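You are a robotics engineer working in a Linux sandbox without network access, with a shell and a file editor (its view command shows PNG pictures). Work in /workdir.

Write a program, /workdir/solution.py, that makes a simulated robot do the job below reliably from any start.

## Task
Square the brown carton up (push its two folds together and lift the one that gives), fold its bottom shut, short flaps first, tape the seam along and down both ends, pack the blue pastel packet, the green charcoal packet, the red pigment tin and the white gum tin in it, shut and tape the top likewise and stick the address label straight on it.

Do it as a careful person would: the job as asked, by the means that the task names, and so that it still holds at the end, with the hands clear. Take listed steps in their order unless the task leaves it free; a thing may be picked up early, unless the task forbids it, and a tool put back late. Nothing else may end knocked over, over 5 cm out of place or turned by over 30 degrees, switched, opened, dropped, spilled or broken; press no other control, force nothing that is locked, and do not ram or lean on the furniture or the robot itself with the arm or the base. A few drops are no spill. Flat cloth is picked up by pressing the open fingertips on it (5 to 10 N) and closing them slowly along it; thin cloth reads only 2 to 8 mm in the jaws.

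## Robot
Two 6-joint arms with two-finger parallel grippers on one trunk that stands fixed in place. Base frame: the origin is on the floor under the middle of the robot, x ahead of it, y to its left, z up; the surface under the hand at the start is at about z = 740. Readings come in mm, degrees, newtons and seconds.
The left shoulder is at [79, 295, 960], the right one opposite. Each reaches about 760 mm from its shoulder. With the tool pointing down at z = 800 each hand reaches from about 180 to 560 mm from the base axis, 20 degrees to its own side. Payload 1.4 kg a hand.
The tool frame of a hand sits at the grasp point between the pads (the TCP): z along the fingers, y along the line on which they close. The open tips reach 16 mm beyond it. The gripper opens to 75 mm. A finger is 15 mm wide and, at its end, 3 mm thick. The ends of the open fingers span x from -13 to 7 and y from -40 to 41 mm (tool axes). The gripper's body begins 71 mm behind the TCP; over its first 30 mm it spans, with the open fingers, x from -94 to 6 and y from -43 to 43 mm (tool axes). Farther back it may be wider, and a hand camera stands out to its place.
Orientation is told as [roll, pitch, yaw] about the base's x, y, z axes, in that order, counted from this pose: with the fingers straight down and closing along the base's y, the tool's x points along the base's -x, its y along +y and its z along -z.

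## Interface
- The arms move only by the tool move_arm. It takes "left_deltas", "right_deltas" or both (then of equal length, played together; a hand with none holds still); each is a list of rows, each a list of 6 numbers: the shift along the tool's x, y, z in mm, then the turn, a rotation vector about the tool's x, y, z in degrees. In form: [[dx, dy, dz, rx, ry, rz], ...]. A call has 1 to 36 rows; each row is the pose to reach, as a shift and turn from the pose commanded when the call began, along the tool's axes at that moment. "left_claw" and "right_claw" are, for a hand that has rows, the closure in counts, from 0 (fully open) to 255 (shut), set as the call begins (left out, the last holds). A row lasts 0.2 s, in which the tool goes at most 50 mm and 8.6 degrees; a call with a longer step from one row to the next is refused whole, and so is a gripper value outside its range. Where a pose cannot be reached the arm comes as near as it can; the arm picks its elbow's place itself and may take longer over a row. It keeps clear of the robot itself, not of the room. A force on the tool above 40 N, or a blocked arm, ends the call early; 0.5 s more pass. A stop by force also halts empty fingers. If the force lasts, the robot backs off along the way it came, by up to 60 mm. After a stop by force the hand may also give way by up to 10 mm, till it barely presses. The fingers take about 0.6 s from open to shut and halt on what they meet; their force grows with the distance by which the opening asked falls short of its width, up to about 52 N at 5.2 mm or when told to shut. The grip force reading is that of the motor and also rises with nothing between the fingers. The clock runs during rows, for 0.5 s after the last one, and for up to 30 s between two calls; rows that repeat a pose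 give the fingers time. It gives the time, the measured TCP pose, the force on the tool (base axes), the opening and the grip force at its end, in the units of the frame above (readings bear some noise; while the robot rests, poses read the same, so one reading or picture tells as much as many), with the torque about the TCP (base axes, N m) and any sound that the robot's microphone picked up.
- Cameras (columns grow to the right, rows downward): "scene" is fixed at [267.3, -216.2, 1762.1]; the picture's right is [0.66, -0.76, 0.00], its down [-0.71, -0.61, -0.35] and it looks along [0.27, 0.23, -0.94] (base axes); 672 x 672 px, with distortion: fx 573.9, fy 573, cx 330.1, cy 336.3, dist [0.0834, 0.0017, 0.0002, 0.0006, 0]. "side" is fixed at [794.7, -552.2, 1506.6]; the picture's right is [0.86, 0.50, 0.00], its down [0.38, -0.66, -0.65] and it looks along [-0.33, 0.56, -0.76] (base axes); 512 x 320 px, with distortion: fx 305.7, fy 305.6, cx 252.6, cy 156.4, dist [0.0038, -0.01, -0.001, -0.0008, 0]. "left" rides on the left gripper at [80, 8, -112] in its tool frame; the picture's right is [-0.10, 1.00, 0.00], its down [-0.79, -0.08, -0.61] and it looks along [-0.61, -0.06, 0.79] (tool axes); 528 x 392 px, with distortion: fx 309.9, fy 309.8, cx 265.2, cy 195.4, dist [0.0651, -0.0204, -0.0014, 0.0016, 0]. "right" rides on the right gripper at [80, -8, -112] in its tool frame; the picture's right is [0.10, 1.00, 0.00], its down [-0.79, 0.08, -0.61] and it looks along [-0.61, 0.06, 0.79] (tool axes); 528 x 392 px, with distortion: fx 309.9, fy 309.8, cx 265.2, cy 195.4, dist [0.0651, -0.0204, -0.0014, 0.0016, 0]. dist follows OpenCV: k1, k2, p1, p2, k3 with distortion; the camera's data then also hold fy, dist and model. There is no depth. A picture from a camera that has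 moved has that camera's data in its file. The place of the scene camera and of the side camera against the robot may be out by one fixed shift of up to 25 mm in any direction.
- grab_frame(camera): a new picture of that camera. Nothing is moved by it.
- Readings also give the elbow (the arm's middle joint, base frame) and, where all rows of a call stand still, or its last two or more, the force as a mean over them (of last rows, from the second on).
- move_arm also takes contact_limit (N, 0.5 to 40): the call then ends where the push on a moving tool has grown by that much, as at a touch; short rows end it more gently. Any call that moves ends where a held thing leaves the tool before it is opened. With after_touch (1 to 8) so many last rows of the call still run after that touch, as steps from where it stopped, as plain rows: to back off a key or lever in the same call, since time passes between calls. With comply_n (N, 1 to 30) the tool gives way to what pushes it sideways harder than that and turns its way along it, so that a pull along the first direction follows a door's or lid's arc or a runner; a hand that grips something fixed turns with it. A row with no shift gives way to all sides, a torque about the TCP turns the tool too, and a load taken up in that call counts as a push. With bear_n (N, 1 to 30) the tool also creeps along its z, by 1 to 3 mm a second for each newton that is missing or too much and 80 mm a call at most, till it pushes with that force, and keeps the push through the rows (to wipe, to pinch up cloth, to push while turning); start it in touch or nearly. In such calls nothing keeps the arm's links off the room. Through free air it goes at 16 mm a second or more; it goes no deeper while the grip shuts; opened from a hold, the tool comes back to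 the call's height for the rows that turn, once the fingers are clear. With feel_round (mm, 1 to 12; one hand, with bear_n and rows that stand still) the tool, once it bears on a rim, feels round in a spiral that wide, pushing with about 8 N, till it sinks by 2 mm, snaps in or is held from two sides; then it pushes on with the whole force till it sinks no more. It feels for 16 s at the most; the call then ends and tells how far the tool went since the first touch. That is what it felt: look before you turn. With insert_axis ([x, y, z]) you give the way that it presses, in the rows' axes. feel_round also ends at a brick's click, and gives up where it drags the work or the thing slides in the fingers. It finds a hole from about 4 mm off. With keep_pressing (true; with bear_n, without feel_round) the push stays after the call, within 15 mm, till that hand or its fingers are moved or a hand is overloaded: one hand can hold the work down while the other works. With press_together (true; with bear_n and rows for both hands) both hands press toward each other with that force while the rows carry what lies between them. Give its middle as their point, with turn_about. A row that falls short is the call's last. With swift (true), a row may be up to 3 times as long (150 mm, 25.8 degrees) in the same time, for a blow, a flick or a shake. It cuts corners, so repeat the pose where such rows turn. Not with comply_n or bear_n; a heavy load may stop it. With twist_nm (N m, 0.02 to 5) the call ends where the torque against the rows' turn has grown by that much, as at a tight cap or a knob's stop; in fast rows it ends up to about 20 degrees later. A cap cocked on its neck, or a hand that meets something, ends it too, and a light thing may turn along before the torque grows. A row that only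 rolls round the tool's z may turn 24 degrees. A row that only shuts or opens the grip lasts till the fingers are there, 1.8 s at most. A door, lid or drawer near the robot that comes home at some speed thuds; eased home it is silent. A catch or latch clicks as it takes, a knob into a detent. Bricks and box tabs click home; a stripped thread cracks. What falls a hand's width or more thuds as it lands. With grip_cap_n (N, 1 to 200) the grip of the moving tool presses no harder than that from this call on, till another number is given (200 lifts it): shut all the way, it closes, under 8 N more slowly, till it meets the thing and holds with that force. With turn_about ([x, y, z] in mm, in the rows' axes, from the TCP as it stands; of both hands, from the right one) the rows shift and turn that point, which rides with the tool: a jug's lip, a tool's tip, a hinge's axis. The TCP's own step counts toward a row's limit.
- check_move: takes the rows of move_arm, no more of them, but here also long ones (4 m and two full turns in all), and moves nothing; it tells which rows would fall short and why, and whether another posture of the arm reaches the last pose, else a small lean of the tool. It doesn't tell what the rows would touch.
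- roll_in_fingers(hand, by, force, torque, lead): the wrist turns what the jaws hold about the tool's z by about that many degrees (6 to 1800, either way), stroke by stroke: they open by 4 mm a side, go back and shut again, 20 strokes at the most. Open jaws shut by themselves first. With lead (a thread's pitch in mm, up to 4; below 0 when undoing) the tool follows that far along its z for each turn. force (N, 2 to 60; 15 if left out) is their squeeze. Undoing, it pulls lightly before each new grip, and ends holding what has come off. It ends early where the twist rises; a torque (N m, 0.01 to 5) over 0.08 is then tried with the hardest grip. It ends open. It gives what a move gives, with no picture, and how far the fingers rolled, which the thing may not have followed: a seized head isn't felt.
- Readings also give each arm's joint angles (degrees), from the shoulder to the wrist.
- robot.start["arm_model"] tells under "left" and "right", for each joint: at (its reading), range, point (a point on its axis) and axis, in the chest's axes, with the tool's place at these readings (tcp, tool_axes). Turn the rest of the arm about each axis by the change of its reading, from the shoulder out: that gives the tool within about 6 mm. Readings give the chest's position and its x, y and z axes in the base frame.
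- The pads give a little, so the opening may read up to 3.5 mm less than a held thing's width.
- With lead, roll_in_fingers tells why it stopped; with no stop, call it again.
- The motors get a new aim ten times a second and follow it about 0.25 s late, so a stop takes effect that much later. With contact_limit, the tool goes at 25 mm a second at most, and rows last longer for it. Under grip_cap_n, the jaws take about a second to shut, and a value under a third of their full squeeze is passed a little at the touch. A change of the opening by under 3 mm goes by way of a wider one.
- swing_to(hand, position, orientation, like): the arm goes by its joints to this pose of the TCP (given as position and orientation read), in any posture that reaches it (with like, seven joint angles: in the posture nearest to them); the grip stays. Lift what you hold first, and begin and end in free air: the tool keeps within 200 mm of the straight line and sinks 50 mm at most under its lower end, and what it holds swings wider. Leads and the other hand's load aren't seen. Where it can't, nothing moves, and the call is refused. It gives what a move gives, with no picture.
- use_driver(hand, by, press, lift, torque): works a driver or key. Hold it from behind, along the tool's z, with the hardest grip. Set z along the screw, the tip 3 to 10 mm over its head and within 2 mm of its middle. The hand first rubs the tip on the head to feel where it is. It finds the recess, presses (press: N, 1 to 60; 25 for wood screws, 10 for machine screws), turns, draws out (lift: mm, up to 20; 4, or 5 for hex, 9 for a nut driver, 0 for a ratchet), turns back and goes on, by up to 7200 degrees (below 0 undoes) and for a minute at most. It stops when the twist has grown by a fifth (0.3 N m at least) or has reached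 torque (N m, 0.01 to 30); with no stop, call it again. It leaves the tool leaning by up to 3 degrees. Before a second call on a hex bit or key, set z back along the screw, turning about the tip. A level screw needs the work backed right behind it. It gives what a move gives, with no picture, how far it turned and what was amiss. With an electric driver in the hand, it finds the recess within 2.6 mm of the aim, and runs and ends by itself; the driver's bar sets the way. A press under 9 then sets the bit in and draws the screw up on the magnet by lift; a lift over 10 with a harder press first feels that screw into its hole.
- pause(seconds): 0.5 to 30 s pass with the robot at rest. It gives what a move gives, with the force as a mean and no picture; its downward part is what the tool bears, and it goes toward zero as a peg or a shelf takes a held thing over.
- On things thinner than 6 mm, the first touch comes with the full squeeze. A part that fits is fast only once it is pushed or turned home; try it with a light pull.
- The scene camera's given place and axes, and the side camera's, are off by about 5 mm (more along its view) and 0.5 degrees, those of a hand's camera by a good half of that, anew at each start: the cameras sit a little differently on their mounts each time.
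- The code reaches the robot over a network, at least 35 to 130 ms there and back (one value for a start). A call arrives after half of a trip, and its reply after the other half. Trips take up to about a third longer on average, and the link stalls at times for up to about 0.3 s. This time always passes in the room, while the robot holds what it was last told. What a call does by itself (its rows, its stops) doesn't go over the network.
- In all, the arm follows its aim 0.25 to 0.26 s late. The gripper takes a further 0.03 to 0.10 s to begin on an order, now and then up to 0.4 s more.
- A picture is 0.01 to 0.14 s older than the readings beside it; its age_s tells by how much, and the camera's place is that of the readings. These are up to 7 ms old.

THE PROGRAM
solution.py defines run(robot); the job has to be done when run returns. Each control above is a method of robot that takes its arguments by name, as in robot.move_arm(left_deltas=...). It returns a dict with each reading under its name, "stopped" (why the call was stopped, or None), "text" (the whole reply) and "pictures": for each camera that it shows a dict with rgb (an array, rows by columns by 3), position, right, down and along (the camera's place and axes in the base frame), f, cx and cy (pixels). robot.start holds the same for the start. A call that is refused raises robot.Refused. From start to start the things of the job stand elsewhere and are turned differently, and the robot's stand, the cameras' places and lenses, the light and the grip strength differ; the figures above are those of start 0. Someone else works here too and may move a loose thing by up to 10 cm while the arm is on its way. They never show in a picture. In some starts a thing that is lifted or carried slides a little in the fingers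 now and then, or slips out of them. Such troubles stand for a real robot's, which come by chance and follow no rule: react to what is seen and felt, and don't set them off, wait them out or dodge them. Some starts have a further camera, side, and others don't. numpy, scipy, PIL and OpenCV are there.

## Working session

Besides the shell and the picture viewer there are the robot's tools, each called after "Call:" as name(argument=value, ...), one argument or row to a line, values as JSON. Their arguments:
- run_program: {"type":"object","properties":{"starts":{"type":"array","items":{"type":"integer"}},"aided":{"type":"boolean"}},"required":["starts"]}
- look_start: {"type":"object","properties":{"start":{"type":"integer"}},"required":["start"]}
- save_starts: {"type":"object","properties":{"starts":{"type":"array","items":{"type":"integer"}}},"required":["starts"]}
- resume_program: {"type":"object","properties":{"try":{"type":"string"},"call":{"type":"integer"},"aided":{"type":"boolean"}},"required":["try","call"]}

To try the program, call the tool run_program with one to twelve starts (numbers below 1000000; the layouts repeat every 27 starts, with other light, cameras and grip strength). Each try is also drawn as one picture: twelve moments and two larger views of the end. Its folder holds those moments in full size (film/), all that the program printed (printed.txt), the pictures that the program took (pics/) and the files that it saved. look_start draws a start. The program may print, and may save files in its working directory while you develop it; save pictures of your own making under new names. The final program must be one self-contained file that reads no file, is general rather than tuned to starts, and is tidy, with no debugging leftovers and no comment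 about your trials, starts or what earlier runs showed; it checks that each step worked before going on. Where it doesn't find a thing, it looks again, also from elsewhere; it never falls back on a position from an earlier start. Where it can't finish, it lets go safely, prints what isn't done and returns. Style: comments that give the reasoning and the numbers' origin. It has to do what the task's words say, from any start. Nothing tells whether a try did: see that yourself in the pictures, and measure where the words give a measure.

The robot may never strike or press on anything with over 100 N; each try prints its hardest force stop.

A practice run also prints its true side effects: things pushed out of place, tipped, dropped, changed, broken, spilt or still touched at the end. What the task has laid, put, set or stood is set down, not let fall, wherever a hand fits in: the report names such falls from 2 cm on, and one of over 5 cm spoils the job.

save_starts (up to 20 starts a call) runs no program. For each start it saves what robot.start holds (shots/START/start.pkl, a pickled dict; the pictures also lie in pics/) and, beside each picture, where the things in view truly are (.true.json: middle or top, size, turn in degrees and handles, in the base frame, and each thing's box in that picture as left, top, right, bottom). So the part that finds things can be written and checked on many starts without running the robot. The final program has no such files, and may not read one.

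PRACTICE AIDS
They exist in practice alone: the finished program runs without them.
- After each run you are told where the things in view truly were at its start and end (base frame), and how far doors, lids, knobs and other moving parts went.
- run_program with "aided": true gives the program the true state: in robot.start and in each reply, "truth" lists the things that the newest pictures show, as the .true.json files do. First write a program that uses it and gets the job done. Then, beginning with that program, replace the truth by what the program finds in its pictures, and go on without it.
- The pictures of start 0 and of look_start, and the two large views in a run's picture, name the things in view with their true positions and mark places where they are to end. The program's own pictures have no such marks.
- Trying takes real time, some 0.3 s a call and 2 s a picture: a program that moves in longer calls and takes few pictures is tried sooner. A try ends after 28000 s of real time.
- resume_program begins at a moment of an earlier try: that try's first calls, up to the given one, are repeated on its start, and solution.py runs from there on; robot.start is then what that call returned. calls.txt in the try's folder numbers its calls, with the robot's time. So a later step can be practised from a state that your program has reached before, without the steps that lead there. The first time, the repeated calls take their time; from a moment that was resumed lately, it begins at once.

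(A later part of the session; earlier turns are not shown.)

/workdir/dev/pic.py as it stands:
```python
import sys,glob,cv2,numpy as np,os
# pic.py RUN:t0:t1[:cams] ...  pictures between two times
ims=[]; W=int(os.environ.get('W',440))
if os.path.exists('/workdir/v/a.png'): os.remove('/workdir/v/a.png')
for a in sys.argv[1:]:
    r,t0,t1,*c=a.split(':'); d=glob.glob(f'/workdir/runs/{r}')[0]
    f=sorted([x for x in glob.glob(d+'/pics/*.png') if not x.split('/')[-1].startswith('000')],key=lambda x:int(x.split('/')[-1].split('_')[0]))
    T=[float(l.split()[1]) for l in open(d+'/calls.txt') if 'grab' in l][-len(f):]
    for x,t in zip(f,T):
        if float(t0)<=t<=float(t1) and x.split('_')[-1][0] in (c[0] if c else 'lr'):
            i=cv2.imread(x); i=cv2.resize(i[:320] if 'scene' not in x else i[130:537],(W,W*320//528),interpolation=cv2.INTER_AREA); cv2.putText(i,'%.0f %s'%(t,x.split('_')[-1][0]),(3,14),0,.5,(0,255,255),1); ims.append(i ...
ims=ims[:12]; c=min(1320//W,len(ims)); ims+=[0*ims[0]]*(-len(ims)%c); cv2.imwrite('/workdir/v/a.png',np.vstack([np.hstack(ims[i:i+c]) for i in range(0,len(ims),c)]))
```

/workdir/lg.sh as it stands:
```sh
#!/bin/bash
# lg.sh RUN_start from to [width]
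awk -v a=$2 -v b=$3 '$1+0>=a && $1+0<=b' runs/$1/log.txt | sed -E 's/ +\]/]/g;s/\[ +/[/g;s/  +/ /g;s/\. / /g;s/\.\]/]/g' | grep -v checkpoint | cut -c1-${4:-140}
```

```bash
cd /workdir; for s in 51 35 32 36 37 38 39 40; do echo == $s; grep -aE '!|STOP' runs/078_start$s/log.txt | cut -c1-170 | sed 's/out of reach, approached as far as the arm can//' | head -14; done; cat src/70_goods.py src/90_packing.py
```

```text
== 51
== 35
336.3 STOP None [('right hand ', 'row 7 (row 7: the arm would meet the other arm; short by 12.0 mm and 5.0 degrees)')] [arra
1158.3 STOP None [('right hand ', "row 1 (row 1: the arm can't take that pose from this posture; short by 0.0 mm and 5.0 deg
== 32
== 36
279.5 STOP None [('right hand ', 'row 4 (row 4: the arm would meet the other arm; short by 8.0 mm and 1.0 degrees)')] [array
280.4 STOP None [('right hand ', 'row 1 (row 1: the arm would meet the other arm; short by 29.0 mm and 3.0 degrees)')] [arra
281.5 STOP None [('right hand ', 'row 1 (row 1: the arm would meet the other arm; short by 14.0 mm and 6.0 degrees)')] [arra
== 37
720.5 STOP stopped in row 3 (left hand): the held thing left the tool; the commanded pose is now the measured one [] [array([ -6.,  46.,   0.,  72.,  60.,  88., -25.]), a
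720.5 ! pack a move through free air was stopped
== 38
88.8 ! shift_good the green packet was no longer in its place
650.5 STOP stopped in row 2 (left hand): the held thing left the tool; the commanded pose is now the measured one [] [array([-2., 54.,  0., 63., 62., 92., -1.]), array([-
650.5 ! pack a move through free air was stopped
== 39
303.3 STOP None [('right hand ', "row 1 (row 1: the arm can't take that pose from this posture; short by 0.0 mm and 5.0 degr
524.4 STOP stopped in row 3 (right hand): the arm was blocked; the commanded pose is now the measured one [] [array([ 47.,  10.,   0., 106.,  27.,  93.,   7.]), array([ -
728.2 STOP stopped in row 8 (left hand): the held thing left the tool; the commanded pose is now the measured one [] [array([ 11.,  14.,   0.,  98.,  48.,  89., -63.]), a
728.2 ! pack a move through free air was stopped
755.0 ! pack the blue packet is not in the fingers
780.1 ! pack the blue packet is not in the fingers
840.9 STOP stopped in row 1 (left hand): the force on the tool passed its limit at 40 N (the readings are from after the stop); the commanded pose is now the measured one
909.9 ! pack the red tin was not found
951.0 ! pack the red tin was not found
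990.3 ! pack the red tin was not found
1040.2 ! pack the red tin was not found
1081.3 ! pack the red tin was not found
1123.5 ! pack the red tin was not found
1165.2 ! pack the red tin was not found
== 40
237.4 STOP None [('right hand ', 'row 5 (row 5: the arm would meet the other arm; short by 34.0 mm and 6.0 degrees)')] [arra
852.6 STOP None [('right hand ', 'row 17 (row 17: the arm would meet the other arm; short by 10.0 mm and 8.0 degrees)')] [ar
855.1 STOP None [('left hand ', 'row 1 (row 1: the arm would meet the other arm; short by 3.0 mm and 1.0 degrees)')] [array(
855.1 ! spread_long_flaps the robot refuses the way
855.8 STOP stopped in row 1 (left hand): the arm was blocked (arm near the other arm); the commanded pose is now the measured one [] [array([ 52.,  23.,   0.,  84.,  42.,
866.3 STOP None [('right hand ', 'row 9 (row 9: the arm would meet the other arm; short by 20.0 mm and 7.0 degrees)')] [arra
1086.6 ! tape_seam the roller is not on the seam


# ---------------------------------------------------------------- sliding things over the table

# Of cardboard or tin on the table, as the hands feel it.
TABLE_FRICTION = 0.4


def drag_ways(scene, name, tips, target):
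    """For each hand, the places and orientations of its fingertips as they slide a thing to the target pose."""
    thing, ways = scene.things[name], {}
    poses = list(zip(*poses_between(thing.pose, target, 3)))
    for hand, tip in tips.items():
        places = [carried(pose, tip)[0] for pose in poses]
        rooms = [scene.parts(name) + thing.build(pose, thing.shape) for pose in poses]
        if len(tips) == 2:
            for room, place, pose in zip(rooms, places, poses):
                far = carried(pose, tips[other(hand)])[0]
                room.append(fence((place + far) / 2, far - place))
        ways[hand] = list(zip(places, steer(scene.body.arms[hand], places, map(Room, rooms), [cone(-Z, 70)] * 3)))
    return ways


def drag(scene, name, tips, target, press):
    """Slide a thing to the target pose by shut fingertips that press on it at tips (its own axes)."""
    body, ways = scene.body, drag_ways(scene, name, tips, target)
    above = {hand: Goal(way[0][0] + 45 * Z, way[0][1]) for hand, way in ways.items()}
    body.travel({**dict.fromkeys(HANDS, ASIDE), **above}, scene.room(), dict.fromkeys(tips, 75))
    before = scene.things[name].pose
    if not scene.confirm(name, *tips):
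        raise GiveUp(f"the {name} was no longer in its place")
    shift = scene.things[name].place - before[0]
    body.move({hand: Goal(way[0][0] + shift + 15 * Z) for hand, way in ways.items()}, dict.fromkeys(tips, 0), rows=5)
    body.settle(*tips)
    body.move({hand: [Goal(way[0][0] + shift + 3 * Z), Goal(way[0][0] + shift, None, -press * Z)]
               for hand, way in ways.items()}, rows=3)
    pushes = {hand: TABLE_FRICTION * (press + 0.7) * unit(way[-1][0] - way[0][0] + 1e-6) - press * Z
              for hand, way in ways.items()}
    body.move({hand: [Goal(way[0][0] + shift, None, pushes[hand]), *[Goal(*key, pushes[hand]) for key in way[1:]],
                      Goal(*way[-1], -press * Z)] for hand, way in ways.items()}, step=8, rows=3)
    # The lean of the soft arms is taken back before they lift, or they would flick the thing on.
    ends = {hand: body.pose(hand)[0] for hand in tips}
    body.move({hand: [Goal(ends[hand], None, -press * Z), Goal(ends[hand] + 4 * Z), Goal(ends[hand] + 50 * Z)]
               for hand in tips}, rows=2)
    moved = np.mean([ends[hand] - way[-1][0] for hand, way in ways.items()], 0) * vec(1, 1, 0)
    scene.things[name] = Thing(scene.things[name].build, (target[0] + moved, target[1]), scene.things[name].shape)
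    for hand in tips:
        body.grip(hand, 75)
    scene.confirm(name, *tips)


# ---------------------------------------------------------------- handling the goods

# Firm enough for things of about 1 N, and a good deal less than the jaws' full squeeze on a cardboard packet.
GOODS_GRIP = 22


def extent(name):
    """Length, width and height of one of the goods."""
    return 2 * resting(GOODS[name]).parts()[0].shape.half


def foot(name):
    """Points round the foot of one of the goods, in its own axes."""
    ring = rz(np.arange(0, 360, 22.5))[:, :, 0]
    return (ring if "tin" in name else ring / np.abs(ring).max(1)[:, None]) * extent(name) / 2


def grasps(name):
    """Poses of the fingertips on one of the goods (own axes), and the hand's lean in each."""
    yaw, lean = grid(np.arange(0, 360, 5 if "tin" in name else 180), np.arange(-60, 61, 3))
    axes, (c, s), height = rz(yaw) @ about(1, lean) @ DOWN, cs(np.abs(lean)), extent(name)[2]
    # The ends of the pads are to lie on the sides, over the middle, with the tips 5 mm clear of the table.
    # At a great lean the camera comes down to the table, and the grasp has to be higher.
    level = np.max([0 * s + height - 26, 5 + 7 * s, np.minimum(82 * s - 136 * c + 38, height - 6)], 0)
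    return (9 * axes[:, :, 2] * vec(1, 1, 0) + np.outer(level, Z), axes), np.abs(lean)


def jaws_for(name):
    return min(75, extent(name)[1] + 24)


def grasp_merits(scene, hand, name, pose=None):
    poses, lean = grasps(name)
    places, axes = chained(pose or scene.things[name].pose, poses)
    scores = [ease(scene.body.arms[hand], places + up * Z, axes, scene.room(name), jaws_for(name)) for up in (0, 55)]
    return np.min(scores, 0) - (lean / 45) ** 2


def take(scene, hand, name, suits=0):
    """Pick one of the goods up with the best grasp that suits what follows.  Gives the grasp."""
    body, poses = scene.body, grasps(name)[0]
    k = best_of(grasp_merits(scene, hand, name) + suits, f"take the {name}")
    grasp = poses[0][k], poses[1][k]
    place, axes = chained(scene.things[name].pose, grasp)
    body.travel({other(hand): ASIDE, hand: Goal(place + 55 * Z, axes)}, scene.room(), {hand: jaws_for(name)})
    place, axes = scene.hover(name, hand, grasp, 55)
    body.move({hand: Goal(place + 38 * Z, axes)}, rows=2)
    body.settle(hand)
    body.move({hand: Goal(place)}, step=9)
    body.grip(hand, 0, rows=5, grip_cap_n=GOODS_GRIP)
    scene.in_hand[hand] = Held(name, scene.things.pop(name), grasp, extent(name)[1])
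    outline = np.vstack([foot(name), foot(name) + extent(name)[2] * Z])
    body.arms[hand].held = np.c_[carried(inverse(grasp), outline) + TIP, np.ones(len(outline))]
    body.move({hand: Goal(place + 16 * Z)}, step=8)
    scene.check_hold(hand)
    return grasp


def let_down(scene, hand, pose):
    """Lower what the hand holds to the pose and let it go."""
    body, held = scene.body, scene.in_hand[hand]
    place, axes = chained(pose, held.grasp)
    body.move({hand: Goal(place + 12 * Z, axes)}, step=15)
    body.settle(hand)
    body.move({hand: Goal(place - Z, axes, -Z)}, step=5)
    scene.check_hold(hand)
    body.grip(hand, held.width + 12)
    body.arms[hand].empty()
    scene.things[scene.in_hand.pop(hand).name] = Thing(held.thing.build, pose)


def set_down(scene, hand, pose):
    let_down(scene, hand, pose)
    scene.body.move({hand: Goal(scene.body.aim(hand).place + 45 * Z)}, step=12)


def parking_merit(scene, name, pose):
    """Above 0 where one of the goods is out of the carton's way and the left hand can take it from straight above."""
    points = carried(pose, foot(name))
    from_things = free_plan([corners_of(part) for part in scene.parts(name, "carton")])(points).min(-1)
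    from_zones = free_plan(carton_zones(scene), scene.edges)(points).min(-1)
    reach = norm((pose[0] - shoulder("left"))[..., :2])
    # The upright hand has to get down beside the open carton.  That can wait till the first goods are out of the way.
    hand = carried(pose, foot(name) * (52 / extent(name)[0] * 2 if "tin" in name else vec(210, 96, 0) / extent(name)))
    beside = free_plan([carried(scene.packing_spot, FOOTPRINT)])(hand).min(-1).clip(min=0 if scene.turned_over else 21)
    return np.min([(from_things - 16) / 20, (from_zones - 18) / 20, (beside - 20) / 20, (470 - reach) / 30, (reach - 250) / 30], 0)


def shift_good(scene, hand, name):
    """Carry one of the goods to a parking place or, with the right hand, to where the left one can take over."""
    body, arm = scene.body, scene.body.arms[hand]
    grasp = take(scene, hand, name)
    poses = on_table(*grid(np.arange(220, 640, 10.0), np.arange(-50, 520, 10.0), np.arange(0, 360, 15.0)))
    if hand == "left":
        # Filling the table from its left edge leaves the most room for the others.
        spare, liking = parking_merit(scene, name, poses), poses[0][:, 1] / 400
    else:
        gap = free_plan([corners_of(part) for part in scene.parts(name)], scene.edges)
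        spare = (gap(carried(poses, foot(name))).min(-1) - 10) / 20
        liking = -norm((poses[0] - shoulder("left"))[:, :2]).clip(min=470) / 60
    places, axes = chained(poses, grasp)
    q, margin = arm.joints(places, axes)
    merit = np.where((spare > 0) & (margin > 2), 2 * spare.clip(max=1) + liking, -np.inf)
    merit -= np.abs(q - body.q(hand)).max(1) / 150
    best = np.argsort(-merit)[:1500]
    held, arm.held = arm.held, NOTHING
    scores = merit[best] + np.min([ease(arm, places[best] + up * Z, axes[best], scene.room(name), jaws_for(name))
                                   for up in (0, 45)], 0)
    arm.held = held
    k = best[best_of(scores, f"put the {name} aside")]
    body.carry_low(hand, Goal(places[k], axes[k]), scene.room(name))
    set_down(scene, hand, (poses[0][k], poses[1][k]))


def draw_near(scene, name):
    """Slide one of the goods by the shortest clear line to where a hand can grasp it."""
    thing = scene.things[name]
    gap = free_plan([corners_of(part) for part in scene.parts(name)], scene.edges)
    now = gap(carried(thing.pose, foot(name))).min()
    for length, hand, bend in zip(*grid(np.arange(30, 200, 20), HANDS, [0, 25, -25, 50, -50, 80, -80])):
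        way = rz(heading(shoulder(hand) - thing.place) + bend)[:, 0]
        target, short = (thing.place + length * way, thing.axes), (thing.place + (length - 15) * way, thing.axes)
        if (gap(carried(poses_between(thing.pose, target, 12), foot(name))).min() > min(now - 3, 12)
                and min(grasp_merits(scene, hand, name, pose).max() for pose in (target, short)) > -2.5):
            # Pressed well behind its middle, a tin is further from tipping forward.
            tips = {hand: (extent(name)[2] * Z - 10 * way @ thing.axes)[None]}
            try:
                drag_ways(scene, name, tips, target)
            except GiveUp:
                continue
            return drag(scene, name, tips, target, 4.5)
    raise GiveUp(f"the {name} is out of reach")


def park(scene, name):
    """See that one of the goods lies ready for packing, out of the carton's way."""
    for _ in range(4):
        if parking_merit(scene, name, scene.things[name].pose) > -0.25:
            return
        # What the right hand takes has to be picked up once more, so the left one may strain a little further.
        merits = [grasp_merits(scene, hand, name).max() - 1.0 * (hand == "right") for hand in HANDS]
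        if np.isfinite(merits).any():
            shift_good(scene, HANDS[np.argmax(merits)], name)
        else:
            draw_near(scene, name)
    raise GiveUp(f"the {name} could not be put aside")


# ---------------------------------------------------------------- packing

def turn_over(scene):
    """Stand the carton on its taped bottom at the packing spot, in two quarter turns."""
    while scene.things["carton"].axes[2, 2] > -0.5:
        slide_to(scene, scene.packing_spot, 40)
        carry_carton(scene, quarter_turn(scene.things["carton"], scene.packing_spot), 10)
        # Should it have toppled on, it lies on its next face, about that face's width further ahead.
        turned = scene.things["carton"]
        ahead = turned.place + 140 * scene.packing_spot[1][:, 1], scene.packing_spot[1]
        scene.carton_doubts.append(Thing(turned.build, quarter_turn(turned, ahead)[-1], turned.shape))
        see_carton(scene, 10, 0, 0)
    carton = scene.things["carton"]
    spot = on_table(*carton.place[:2], heading(carton.axes[:, 0]))
    scene.things["carton"] = standing(spot, 180 - carton.shape[CORNER], (90, 90), (0, 0))
    scene.turned_over = True


# How far across the carton each of the goods goes, and on what.  The gripper is 86 mm wide and 200 mm long, so it
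# only gets down near the middle; the ends have to stay empty anyway, for the short flaps to be creased.
PACKING = {"blue packet": (33, None), "green packet": (-31, None),
           "red tin": (33, "blue packet"), "white tin": (-31, "green packet")}


def packed_pose(scene, name, grasp):
    """The pose of one of the goods in the carton, as the upright hand puts it there."""
    across, under = PACKING[name]
    place = vec(4, across, BOARD - HEIGHT / 2)
    if under:
        place[1:] = np.clip(scene.packed[under][1], across - 5, across + 5), place[2] + extent(under)[2]
    axes = DOWN @ grasp[1].T
    return chained(scene.things["carton"].pose, (place - (foot(name) @ axes.T)[:, 2].min() * Z, axes))


def way_in(arm, place, axes):
    """Goals from over the flaps down to a pose in the carton.  High up, the hand has to lean in order to reach."""
    top, way = TABLE + HEIGHT + FLAP + 55, []
    leans = turn(np.cross(place - shoulder(arm.hand), Z), np.arange(0, 36, 1.5)) @ axes
    for level in np.linspace(top, place[2] + 45, 4):
        margins = arm.joints(vec(*place[:2], level), leans)[1]
        way.append(Goal(vec(*place[:2], level), leans[np.argmax(np.minimum(margins, 3))]))
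    return way


def pack(scene, name):
    """Put one of the goods down in the open carton."""
    body, arm, lean = scene.body, scene.body.arms["left"], grasps(name)[1]
    if name in scene.packed:
        return
    park(scene, name)
    grasp = take(scene, "left", name, np.where(lean < 10, -(lean / 5) ** 2, -np.inf))
    body.move({"left": Goal(body.aim("left").place + 35 * Z)})
    body.travel({"left": way_in(arm, *chained(packed_pose(scene, name, grasp), grasp))[0]}, scene.room())
    scene.check_hold("left")
    see_carton(scene, 4, 0, 3, ("left",), from_here=True)
    pose = packed_pose(scene, name, grasp)
    way = way_in(arm, *chained(pose, grasp))
    body.travel({"left": way[0]}, scene.room())
    body.move({"left": way[1]}, step=15)
    body.settle("left")
    body.move({"left": way[2:]}, step=15)
    let_down(scene, "left", pose)
    thing, into_carton = scene.things.pop(name), inverse(scene.things["carton"].pose)
    scene.packed[name] = carried(into_carton, thing.place)[0]
    body.move({"left": way[-1]}, step=12)
    body.move({"left": way[-2::-1]}, step=20)
    found = scene.eyes.fit(thing, [scene.picture("left")], np.r_[5, 5, 4, 0, 0, 4 * ("packet" in name)])
    scene.packed[name] = carried(into_carton, found.place)[0]
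```

```bash
cd /workdir; awk '$1>708&&$1<870' runs/078_start39/moves.txt | cut -c1-150; ./lg.sh 078_start39 715 870 170; ls runs/078_start39/film
```

```text
710.3 travel<look R 275,-183,1049 e -10,-3,-1 F 0,1,-2 ft 2,-1,3 o 0 lag 4 q3 98;
715.3 travel<take R 272,-558,1071 e 2,-5,1 F 0,-1,0 ft 0,1,-2 o 0 lag 13 q3 95; L 337,350,801 e -3,0,1 F 1,2,-6 ft 1,0,2 o 75 lag 7 q3 128;
716.4 take<pack L 337,350,783 e -3,1,0 F 1,1,-3 ft 0,0,1 o 75 lag 5 q3 130;
717.4 settle<take L 341,348,782 e 2,-1,-1 F 0,0,-2 ft -3,-1,1 o 75 lag 9 q3 130;
718.4 settle<take L 343,351,785 e 3,1,2 F -1,1,0 ft -4,-1,0 o 75 lag 4 q3 129;
719.4 settle<take L 341,350,784 e 1,1,1 F -1,0,-3 ft 0,0,2 o 75 lag 12 q3 129;
721.0 take<pack L 338,350,746 e -2,1,1 F 1,1,-5 ft 0,0,1 o 75 lag 5 q3 132;
723.8 grip<take L 340,350,745 e 0,1,0 F 0,1,-4 ft 0,1,4 o 54 lag 6 q3 132;
725.0 take<pack L 339,350,760 e -1,1,-1 F 0,-1,7 ft -1,0,-4 o 54 lag 13 q3 131;
726.0 pack<attempt L 346,350,797 e 6,1,1 F -1,-1,5 ft -1,1,-4 o 54 lag 9 q3 128;
728.2 travel<pack L 470,245,929 e 0,0,0 F 0,0,-1 ft 0,0,-1 o 29 lag 0 q3 98;
729.5 draw_back<recover L 469,252,925 e -1,7,-4 F -2,-2,4 ft -2,0,0 o 0 lag 7 q3 98; R 273,-563,1075 e 1,-4,2 F 1,-2,-1 ft -1,3,-3 o 0 lag 12 q3 94;
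730.9 grip<draw_back L 469,253,925 e -1,8,-4 F -2,-2,4 ft -4,1,0 o 15 lag 8 q3 98;
732.3 grip<draw_back R 273,-564,1077 e 1,-5,4 F 1,-2,-1 ft -2,2,-3 o 15 lag 10 q3 94;
734.5 draw_back<recover L 454,263,1002 e 5,7,-4 F -3,-1,4 ft 3,-1,2 o 15 lag 9 q3 103; R 241,-531,1132 e -2,-5,2 F 0,1,1 ft 0,-2,2 o 15 lag 2 q3 98;
736.5 grip<recover L 454,262,1000 e 4,6,-5 F -3,-1,4 ft 0,0,0 o 75 lag 10 q3 104;
738.5 travel<hunt R 271,-550,1068 e 0,2,-2 F 0,0,-1 ft -2,2,-5 o 15 lag 6 q3 95;
741.1 travel<look L 405,387,924 e 0,0,-1 F 2,1,-6 ft 0,0,1 o 75 lag 6 q3 115;
742.9 travel<take L 373,325,800 e -1,1,0 F 1,0,-1 ft 0,1,1 o 75 lag 6 q3 119;
744.1 take<pack L 373,328,784 e -1,3,1 F 1,1,-5 ft 0,-1,2 o 75 lag 8 q3 121;
745.1 settle<take L 374,323,782 e 1,-2,-1 F 0,0,-4 ft -1,0,2 o 75 lag 10 q3 121;
746.1 settle<take L 372,327,782 e -1,2,-1 F -1,1,-3 ft -1,0,1 o 75 lag 10 q3 121;
747.1 settle<take L 371,323,782 e -2,-2,-1 F 0,-1,1 ft 2,1,-2 o 75 lag 5 q3 121;
748.8 take<pack L 372,326,776 e -1,1,31 F 4,4,-28 ft -7,-4,28 o 74 lag 39 q3 121;
753.8 grip<take L 406,334,778 e 33,9,33 F 2,2,-24 ft -2,-1,23 o 0 lag 55 q3 121;
755.0 take<pack L 396,329,779 e 23,4,18 F -1,0,-8 ft 1,-1,5 o 0 lag 19 q3 121;
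756.0 draw_back<recover L 398,327,780 e 2,-2,1 F 1,0,4 ft 0,0,-2 o 0 lag 18 q3 120; R 272,-549,1074 e 1,2,1 F 1,0,-1 ft -1,1,-4 o 15 lag 4 q3 94;
757.4 grip<draw_back L 399,328,781 e 3,-1,2 F 0,0,4 ft -1,0,-2 o 15 lag 16 q3 120;
758.8 grip<draw_back R 272,-548,1073 e 0,3,1 F 1,0,-1 ft -1,1,-4 o 30 lag 4 q3 94;
761.0 draw_back<recover L 416,328,853 e 4,0,1 F -1,0,3 ft 3,0,0 o 15 lag 4 q3 124; R 242,-504,1120 e 0,7,-4 F -1,1,1 ft -1,-1,4 o 30 lag 7 q3 98;
762.6 grip<recover L 414,329,851 e 2,1,-1 F -1,-1,3 ft 4,0,0 o 75 lag 6 q3 125;
763.8 travel<hunt R 271,-556,1070 e 0,-3,0 F 1,-2,-1 ft -1,3,-4 o 30 lag 14 q3 95;
765.9 travel<look L 264,436,979 e 2,0,1 F -1,-1,1 ft -1,-1,-2 o 75 lag 6 q3 116;
768.1 travel<take L 370,324,800 e -3,1,0 F 1,0,-3 ft 0,0,0 o 75 lag 6 q3 120;
769.2 take<pack L 370,326,783 e -1,3,0 F 1,1,-4 ft 0,0,2 o 75 lag 7 q3 122;
770.2 settle<take L 371,322,782 e 1,-2,-1 F 0,0,-4 ft 1,0,1 o 75 lag 8 q3 122;
771.2 settle<take L 373,325,784 e 2,2,1 F -1,1,0 ft -4,0,1 o 75 lag 4 q3 122;
772.2 settle<take L 371,324,784 e 0,1,1 F -1,0,-2 ft 0,0,2 o 75 lag 13 q3 122;
773.9 take<pack L 370,326,777 e 0,2,32 F 4,6,-29 ft -7,-5,29 o 74 lag 38 q3 122;
778.9 grip<take L 415,340,778 e 44,16,33 F 1,2,-20 ft 0,-2,20 o 0 lag 61 q3 122;
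780.1 take<pack L 387,326,774 e 17,2,13 F -1,1,-4 ft 1,-1,1 o 0 lag 9 q3 122;
781.1 draw_back<recover L 388,325,775 e 1,-1,1 F 0,0,4 ft 0,0,-2 o 0 lag 17 q3 122; R 274,-562,1078 e 2,-4,4 F 1,-2,-1 ft -2,2,-3 o 30 lag 11 q3 94;
782.5 grip<draw_back L 390,325,775 e 2,0,1 F 0,0,4 ft 0,-1,-1 o 15 lag 16 q3 121;
783.9 grip<draw_back R 274,-563,1079 e 1,-5,5 F 1,-2,-1 ft -2,3,-3 o 45 lag 10 q3 94;
786.2 draw_back<recover L 407,325,846 e 3,1,0 F 0,0,2 ft 3,0,0 o 15 lag 3 q3 125; R 242,-531,1134 e -1,-5,2 F 0,1,1 ft 0,-2,2 o 45 lag 1 q3 98;
787.8 grip<recover L 406,325,845 e 2,1,0 F 0,0,3 ft 3,0,-1 o 75 lag 4 q3 125;
789.0 travel<hunt R 271,-550,1069 e 1,3,-1 F 0,0,-2 ft -1,1,-4 o 45 lag 6 q3 95;
791.0 travel<look L 413,353,1010 e 1,1,1 F -2,-2,4 ft 0,1,-1 o 75 lag 12 q3 104;
793.2 travel<take L 366,323,799 e -3,-1,-1 F 0,1,-8 ft 1,-1,1 o 75 lag 7 q3 121;
794.3 take<pack L 368,324,783 e -1,-2,0 F 1,1,-7 ft 1,-1,2 o 75 lag 7 q3 122;
795.3 settle<take L 369,328,782 e 0,2,-1 F 0,1,1 ft 3,-1,-1 o 75 lag 8 q3 122;
796.3 settle<take L 370,323,783 e 1,-2,0 F 0,-1,4 ft 0,0,-3 o 75 lag 11 q3 122;
797.3 settle<take L 367,327,783 e -2,1,0 F -1,1,2 ft 4,-2,-2 o 75 lag 8 q3 122;
798.9 take<pack L 368,328,745 e -1,3,0 F 0,1,-5 ft 0,0,2 o 75 lag 7 q3 124;
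801.7 grip<take L 369,328,745 e 0,2,0 F 0,1,-5 ft 1,-1,3 o 54 lag 7 q3 124;
802.9 take<pack L 368,328,759 e -1,3,-2 F -1,0,6 ft 0,1,-4 o 54 lag 14 q3 124;
803.9 pack<attempt L 374,328,796 e 5,2,0 F -1,0,5 ft -1,-1,-2 o 54 lag 11 q3 121;
807.6 travel<pack L 422,5,979 e -2,-1,-3 F -2,1,5 ft -6,6,-4 o 54 lag 3 q3 43;
808.8 travel<pack L 423,7,981 e -1,1,-1 F 1,1,-1 ft -6,5,-5 o 54 lag 7 q3 41;
810.6 pack<attempt L 423,4,918 e -1,-2,-2 F 0,1,-2 ft -5,4,-2 o 54 lag 4 q3 41;
811.6 settle<pack L 424,8,919 e 0,2,-2 F 0,1,1 ft 5,-6,1 o 54 lag 17 q3 41;
812.6 settle<pack L 425,8,918 e 1,2,-2 F 1,0,1 ft 4,-4,-1 o 54 lag 18 q3 42;
813.6 settle<pack L 426,3,922 e 2,-3,2 F 0,0,2 ft 0,-1,-3 o 54 lag 23 q3 41;
816.4 pack<attempt L 423,6,796 e -1,0,-1 F 1,1,-7 ft 0,0,0 o 54 lag 11 q3 56;
817.6 let_down<pack L 428,-1,770 e 4,-7,6 F 0,1,-8 ft 0,-1,1 o 54 lag 21 q3 59;
818.6 settle<let_down L 429,0,769 e 5,-5,5 F 0,2,-4 ft 0,0,2 o 54 lag 31 q3 59;
819.6 settle<let_down L 429,0,769 e 5,-5,5 F -1,2,-4 ft 2,-3,2 o 54 lag 39 q3 59;
820.8 settle<let_down L 428,1,768 e 4,-5,4 F -1,2,-4 ft -1,-1,2 o 54 lag 45 q3 59;
822.0 let_down<pack L 432,-3,765 e 8,-9,14 F 1,1,-8 ft -3,2,4 o 54 lag 54 q3 60;
823.4 grip<let_down L 432,-4,764 e 8,-9,13 F 1,1,-8 ft -6,3,4 o 65 lag 53 q3 60;
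825.0 pack<attempt L 417,15,787 e -7,10,-10 F 1,-1,5 ft 1,-1,-2 o 66 lag 22 q3 57;
828.0 pack<attempt L 420,14,975 e -4,8,-7 F -1,-1,8 ft 2,-2,0 o 66 lag 15 q3 41;
833.4 travel<take L 488,353,798 e -2,3,-2 F 0,0,-5 ft 0,0,2 o 58 lag 12 q3 76;
834.5 take<pack L 488,353,782 e -2,2,-1 F 0,0,-4 ft 0,-1,2 o 58 lag 13 q3 77;
835.5 settle<take L 496,352,785 e 7,0,2 F 0,0,0 ft -6,-1,0 o 58 lag 7 q3 76;
836.5 settle<take L 487,352,782 e -3,1,-1 F 0,1,2 ft 6,1,-1 o 58 lag 12 q3 77;
837.5 settle<take L 492,351,784 e 3,-1,1 F 1,1,5 ft 0,-1,-2 o 58 lag 24 q3 77;
839.1 take<pack L 494,351,780 e 5,-1,35 F 3,-1,-16 ft 1,1,17 o 58 lag 47 q3 77;
840.9 grip<take L 506,354,759 e 0,0,0 F 0,0,-2 ft 1,0,3 o 34 lag 0 q3 78;
842.0 take<pack L 491,352,762 e 1,0,1 F 1,0,2 ft 5,1,-1 o 34 lag 11 q3 84;
843.1 pack<attempt L 497,352,801 e 7,1,5 F -1,1,5 ft 1,-1,-1 o 34 lag 15 q3 81;
853.4 travel<pack L 363,6,980 e 3,4,-2 F 0,1,-4 ft 1,-1,1 o 34 lag 10 q3 53;
854.6 travel<pack L 368,8,981 e 3,1,-1 F 1,0,0 ft 4,-5,2 o 34 lag 11 q3 54;
856.2 pack<attempt L 363,5,920 e -1,-1,-1 F 1,1,-7 ft 1,-1,2 o 34 lag 12 q3 57;
857.2 settle<pack L 367,6,924 e 3,0,3 F 0,1,-2 ft -5,4,-1 o 34 lag 7 q3 56;
858.2 settle<pack L 364,6,920 e 0,-1,0 F 0,0,-2 ft 3,-4,1 o 34 lag 8 q3 57;
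860.8 pack<attempt L 361,8,797 e -3,1,0 F 0,0,-7 ft 0,0,1 o 34 lag 13 q3 77;
862.0 let_down<pack L 365,3,769 e 1,-3,5 F 0,1,-9 ft 0,1,2 o 34 lag 19 q3 79;
863.0 settle<let_down L 371,2,766 e 7,-4,2 F 0,1,-5 ft -1,0,3 o 34 lag 24 q3 80;
864.0 settle<let_down L 368,1,765 e 4,-5,1 F -1,2,-6 ft -1,0,2 o 34 lag 32 q3 80;
865.0 settle<let_down L 369,3,766 e 5,-4,2 F -1,2,-4 ft 0,-1,2 o 34 lag 36 q3 80;
866.2 let_down<pack L 373,-4,761 e 9,-10,10 F 0,2,-8 ft -1,0,4 o 34 lag 44 q3 80;
867.6 grip<let_down L 373,-5,760 e 9,-11,9 F 0,2,-8 ft -2,2,4 o 46 lag 44 q3 80;
869.0 pack<attempt L 362,13,792 e -2,7,-5 F 0,-1,6 ft 1,-1,-2 o 46 lag 17 q3 77;
715.3 fit 1 share 0.90 [339.8 349.2 740] 104.6 moved [-0.2 -0.8 0] 
728.2 STOP stopped in row 8 (left hand): the held thing left the tool; the commanded pose is now the measured one [] [array([11., 14., 0., 98., 48., 89., -63]), array([-5
728.2 ! pack a move through free air was stopped
728.2 > recover
737.3 agree right True [0 0 0 -0.1 0.1 0] [-0.6 -0.1 0.2 -1 0.7 0.7]
739.5 agree left True [0.2 -0.1 0 0 0.1 0.1] [-0.5 0.3 0.9 -1.5 0.7 -1.9]
741.1 fit 1 share 0.91 [373.7 323.8 740] 104.6 moved [-0.3 3.8 0] 
741.1 > pack blue packet
742.9 fit 1 share 0.90 [373.3 324.9 740] 104.3 moved [-0.4 1.1 0] 
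755.0 ! pack the blue packet is not in the fingers
755.0 > recover
765.9 fit 1 share 0.88 [372.5 323.1 740] 104.6 moved [-1.5 3.1 0] 
765.9 > pack blue packet
768.1 fit 1 share 0.89 [370.6 323.8 740] 103.9 moved [-1.9 0.7 0] 
780.1 ! pack the blue packet is not in the fingers
780.1 > recover
791.0 fit 1 share 0.89 [369.3 324.6 740] 104.1 moved [-0.7 0.6 0] 
791.0 > pack blue packet
793.2 fit 1 share 0.90 [369 325.3 740] 104.2 moved [-0.3 0.8 0] 
807.6 fit 1 share 0.64 [390.9 7.5 794] -86.4 moved [0.8 0.3 0] [92.1 90 90 90 90 2.8 -2.2 0.9 0]
828.0 fit 1 share 0.97 [427.1 0.7 747.6] 94.5 moved [3 -4.9 0.6] 
828.0 > pack green packet
833.4 fit 1 share 0.67 [489.7 351.4 740] 60.6 moved [-0.3 1.4 0] 
840.9 STOP stopped in row 1 (left hand): the force on the tool passed its limit at 40 N (the readings are from after the stop); the commanded pose is now the measured one
843.9 agree left True [-0.1 0 0 0.8 0 -0.1] [-0.1 -0.2 -0.7 0.3 -0.2 -0.3]
853.4 fit 1 share 0.64 [395.1 11 794] -88.2 moved [4.2 3.5 0] [92.1 90 90 90 90 2.3 0.6 0.7 0]
00_0s.png
01_58s.png
02_127s.png
03_202s.png
04_287s.png
05_405s.png
06_558s.png
07_754s.png
08_881s.png
09_1093s.png
10_1277s.png
11_1547s.png
```

```bash
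cd /workdir; W=400 python dev/pic.py 078_start39:715:850
```

```text
(no output)
```

```bash
cd /workdir && wc -l src/* && cat src/70_goods.py
```

```text
    12 src/00_head.py
    96 src/10_geometry.py
   161 src/20_arm.py
    42 src/30_shapes.py
    77 src/35_things.py
   310 src/40_vision.py
    68 src/45_finding.py
   382 src/50_motion.py
    67 src/55_choosing.py
   212 src/60_scene.py
    66 src/65_places.py
   197 src/70_goods.py
   178 src/75_opening.py
   195 src/80_folding.py
   129 src/85_gun.py
   186 src/87_taping.py
    70 src/90_packing.py
   176 src/92_label.py
   138 src/95_run.py
  2762 total


# ---------------------------------------------------------------- sliding things over the table

# Of cardboard or tin on the table, as the hands feel it.
TABLE_FRICTION = 0.4


def drag_ways(scene, name, tips, target):
    """For each hand, the places and orientations of its fingertips as they slide a thing to the target pose."""
    thing, ways = scene.things[name], {}
    poses = list(zip(*poses_between(thing.pose, target, 3)))
    for hand, tip in tips.items():
        places = [carried(pose, tip)[0] for pose in poses]
        rooms = [scene.parts(name) + thing.build(pose, thing.shape) for pose in poses]
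        if len(tips) == 2:
            for room, place, pose in zip(rooms, places, poses):
                far = carried(pose, tips[other(hand)])[0]
                room.append(fence((place + far) / 2, far - place))
        ways[hand] = list(zip(places, steer(scene.body.arms[hand], places, map(Room, rooms), [cone(-Z, 70)] * 3)))
    return ways


def drag(scene, name, tips, target, press):
    """Slide a thing to the target pose by shut fingertips that press on it at tips (its own axes)."""
    body, ways = scene.body, drag_ways(scene, name, tips, target)
    above = {hand: Goal(way[0][0] + 45 * Z, way[0][1]) for hand, way in ways.items()}
    body.travel({**dict.fromkeys(HANDS, ASIDE), **above}, scene.room(), dict.fromkeys(tips, 75))
    before = scene.things[name].pose
    if not scene.confirm(name, *tips):
        raise GiveUp(f"the {name} was no longer in its place")
    shift = scene.things[name].place - before[0]
    body.move({hand: Goal(way[0][0] + shift + 15 * Z) for hand, way in ways.items()}, dict.fromkeys(tips, 0), rows=5)
    body.settle(*tips)
    body.move({hand: [Goal(way[0][0] + shift + 3 * Z), Goal(way[0][0] + shift, None, -press * Z)]
               for hand, way in ways.items()}, rows=3)
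    pushes = {hand: TABLE_FRICTION * (press + 0.7) * unit(way[-1][0] - way[0][0] + 1e-6) - press * Z
              for hand, way in ways.items()}
    body.move({hand: [Goal(way[0][0] + shift, None, pushes[hand]), *[Goal(*key, pushes[hand]) for key in way[1:]],
                      Goal(*way[-1], -press * Z)] for hand, way in ways.items()}, step=8, rows=3)
    # The lean of the soft arms is taken back before they lift, or they would flick the thing on.
    ends = {hand: body.pose(hand)[0] for hand in tips}
    body.move({hand: [Goal(ends[hand], None, -press * Z), Goal(ends[hand] + 4 * Z), Goal(ends[hand] + 50 * Z)]
               for hand in tips}, rows=2)
    moved = np.mean([ends[hand] - way[-1][0] for hand, way in ways.items()], 0) * vec(1, 1, 0)
    scene.things[name] = Thing(scene.things[name].build, (target[0] + moved, target[1]), scene.things[name].shape)
    for hand in tips:
        body.grip(hand, 75)
    scene.confirm(name, *tips)


# ---------------------------------------------------------------- handling the goods

# Firm enough for things of about 1 N, and a good deal less than the jaws' full squeeze on a cardboard packet.
GOODS_GRIP = 22


def extent(name):
    """Length, width and height of one of the goods."""
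    return 2 * resting(GOODS[name]).parts()[0].shape.half


def foot(name):
    """Points round the foot of one of the goods, in its own axes."""
    ring = rz(np.arange(0, 360, 22.5))[:, :, 0]
    return (ring if "tin" in name else ring / np.abs(ring).max(1)[:, None]) * extent(name) / 2


def grasps(name):
    """Poses of the fingertips on one of the goods (own axes), and the hand's lean in each."""
    yaw, lean = grid(np.arange(0, 360, 5 if "tin" in name else 180), np.arange(-60, 61, 3))
    axes, (c, s), height = rz(yaw) @ about(1, lean) @ DOWN, cs(np.abs(lean)), extent(name)[2]
    # The ends of the pads are to lie on the sides, over the middle, with the tips 5 mm clear of the table.
    # At a great lean the camera comes down to the table, and the grasp has to be higher.
    level = np.max([0 * s + height - 26, 5 + 7 * s, np.minimum(82 * s - 136 * c + 38, height - 6)], 0)
    return (9 * axes[:, :, 2] * vec(1, 1, 0) + np.outer(level, Z), axes), np.abs(lean)


def jaws_for(name):
    return min(75, extent(name)[1] + 24)


def grasp_merits(scene, hand, name, pose=None):
    poses, lean = grasps(name)
    places, axes = chained(pose or scene.things[name].pose, poses)
    scores = [ease(scene.body.arms[hand], places + up * Z, axes, scene.room(name), jaws_for(name)) for up in (0, 55)]
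    return np.min(scores, 0) - (lean / 45) ** 2


def take(scene, hand, name, suits=0):
    """Pick one of the goods up with the best grasp that suits what follows.  Gives the grasp."""
    body, poses = scene.body, grasps(name)[0]
    k = best_of(grasp_merits(scene, hand, name) + suits, f"take the {name}")
    grasp = poses[0][k], poses[1][k]
    place, axes = chained(scene.things[name].pose, grasp)
    body.travel({other(hand): ASIDE, hand: Goal(place + 55 * Z, axes)}, scene.room(), {hand: jaws_for(name)})
    place, axes = scene.hover(name, hand, grasp, 55)
    body.move({hand: Goal(place + 38 * Z, axes)}, rows=2)
    body.settle(hand)
    body.move({hand: Goal(place)}, step=9)
    body.grip(hand, 0, rows=5, grip_cap_n=GOODS_GRIP)
    scene.in_hand[hand] = Held(name, scene.things.pop(name), grasp, extent(name)[1])
    outline = np.vstack([foot(name), foot(name) + extent(name)[2] * Z])
    body.arms[hand].held = np.c_[carried(inverse(grasp), outline) + TIP, np.ones(len(outline))]
    body.move({hand: Goal(place + 16 * Z)}, step=8)
    scene.check_hold(hand)
    return grasp


def let_down(scene, hand, pose):
    """Lower what the hand holds to the pose and let it go."""
    body, held = scene.body, scene.in_hand[hand]
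    place, axes = chained(pose, held.grasp)
    body.move({hand: Goal(place + 12 * Z, axes)}, step=15)
    body.settle(hand)
    body.move({hand: Goal(place - Z, axes, -Z)}, step=5)
    scene.check_hold(hand)
    body.grip(hand, held.width + 12)
    body.arms[hand].empty()
    scene.things[scene.in_hand.pop(hand).name] = Thing(held.thing.build, pose)


def set_down(scene, hand, pose):
    let_down(scene, hand, pose)
    scene.body.move({hand: Goal(scene.body.aim(hand).place + 45 * Z)}, step=12)


def parking_merit(scene, name, pose):
    """Above 0 where one of the goods is out of the carton's way and the left hand can take it from straight above."""
    points = carried(pose, foot(name))
    from_things = free_plan([corners_of(part) for part in scene.parts(name, "carton")])(points).min(-1)
    from_zones = free_plan(carton_zones(scene), scene.edges)(points).min(-1)
    reach = norm((pose[0] - shoulder("left"))[..., :2])
    # The upright hand has to get down beside the open carton.  That can wait till the first goods are out of the way.
    hand = carried(pose, foot(name) * (52 / extent(name)[0] * 2 if "tin" in name else vec(210, 96, 0) / extent(name)))
    beside = free_plan([carried(scene.packing_spot, FOOTPRINT)])(hand).min(-1).clip(min=0 if scene.turned_over else 21)
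    return np.min([(from_things - 16) / 20, (from_zones - 18) / 20, (beside - 20) / 20, (470 - reach) / 30, (reach - 250) / 30], 0)


def shift_good(scene, hand, name):
    """Carry one of the goods to a parking place or, with the right hand, to where the left one can take over."""
    body, arm = scene.body, scene.body.arms[hand]
    grasp = take(scene, hand, name)
    poses = on_table(*grid(np.arange(220, 640, 10.0), np.arange(-50, 520, 10.0), np.arange(0, 360, 15.0)))
    if hand == "left":
        # Filling the table from its left edge leaves the most room for the others.
        spare, liking = parking_merit(scene, name, poses), poses[0][:, 1] / 400
    else:
        gap = free_plan([corners_of(part) for part in scene.parts(name)], scene.edges)
        spare = (gap(carried(poses, foot(name))).min(-1) - 10) / 20
        liking = -norm((poses[0] - shoulder("left"))[:, :2]).clip(min=470) / 60
    places, axes = chained(poses, grasp)
    q, margin = arm.joints(places, axes)
    merit = np.where((spare > 0) & (margin > 2), 2 * spare.clip(max=1) + liking, -np.inf)
    merit -= np.abs(q - body.q(hand)).max(1) / 150
    best = np.argsort(-merit)[:1500]
    held, arm.held = arm.held, NOTHING
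    scores = merit[best] + np.min([ease(arm, places[best] + up * Z, axes[best], scene.room(name), jaws_for(name))
                                   for up in (0, 45)], 0)
    arm.held = held
    k = best[best_of(scores, f"put the {name} aside")]
    body.carry_low(hand, Goal(places[k], axes[k]), scene.room(name))
    set_down(scene, hand, (poses[0][k], poses[1][k]))


def draw_near(scene, name):
    """Slide one of the goods by the shortest clear line to where a hand can grasp it."""
    thing = scene.things[name]
    gap = free_plan([corners_of(part) for part in scene.parts(name)], scene.edges)
    now = gap(carried(thing.pose, foot(name))).min()
    for length, hand, bend in zip(*grid(np.arange(30, 200, 20), HANDS, [0, 25, -25, 50, -50, 80, -80])):
        way = rz(heading(shoulder(hand) - thing.place) + bend)[:, 0]
        target, short = (thing.place + length * way, thing.axes), (thing.place + (length - 15) * way, thing.axes)
        if (gap(carried(poses_between(thing.pose, target, 12), foot(name))).min() > min(now - 3, 12)
                and min(grasp_merits(scene, hand, name, pose).max() for pose in (target, short)) > -2.5):
            # Pressed well behind its middle, a tin is further from tipping forward.
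            tips = {hand: (extent(name)[2] * Z - 10 * way @ thing.axes)[None]}
            try:
                drag_ways(scene, name, tips, target)
            except GiveUp:
                continue
            return drag(scene, name, tips, target, 4.5)
    raise GiveUp(f"the {name} is out of reach")


def park(scene, name):
    """See that one of the goods lies ready for packing, out of the carton's way."""
    for _ in range(4):
        if parking_merit(scene, name, scene.things[name].pose) > -0.25:
            return
        # What the right hand takes has to be picked up once more, so the left one may strain a little further.
        merits = [grasp_merits(scene, hand, name).max() - 1.0 * (hand == "right") for hand in HANDS]
        if np.isfinite(merits).any():
            shift_good(scene, HANDS[np.argmax(merits)], name)
        else:
            draw_near(scene, name)
    raise GiveUp(f"the {name} could not be put aside")
```

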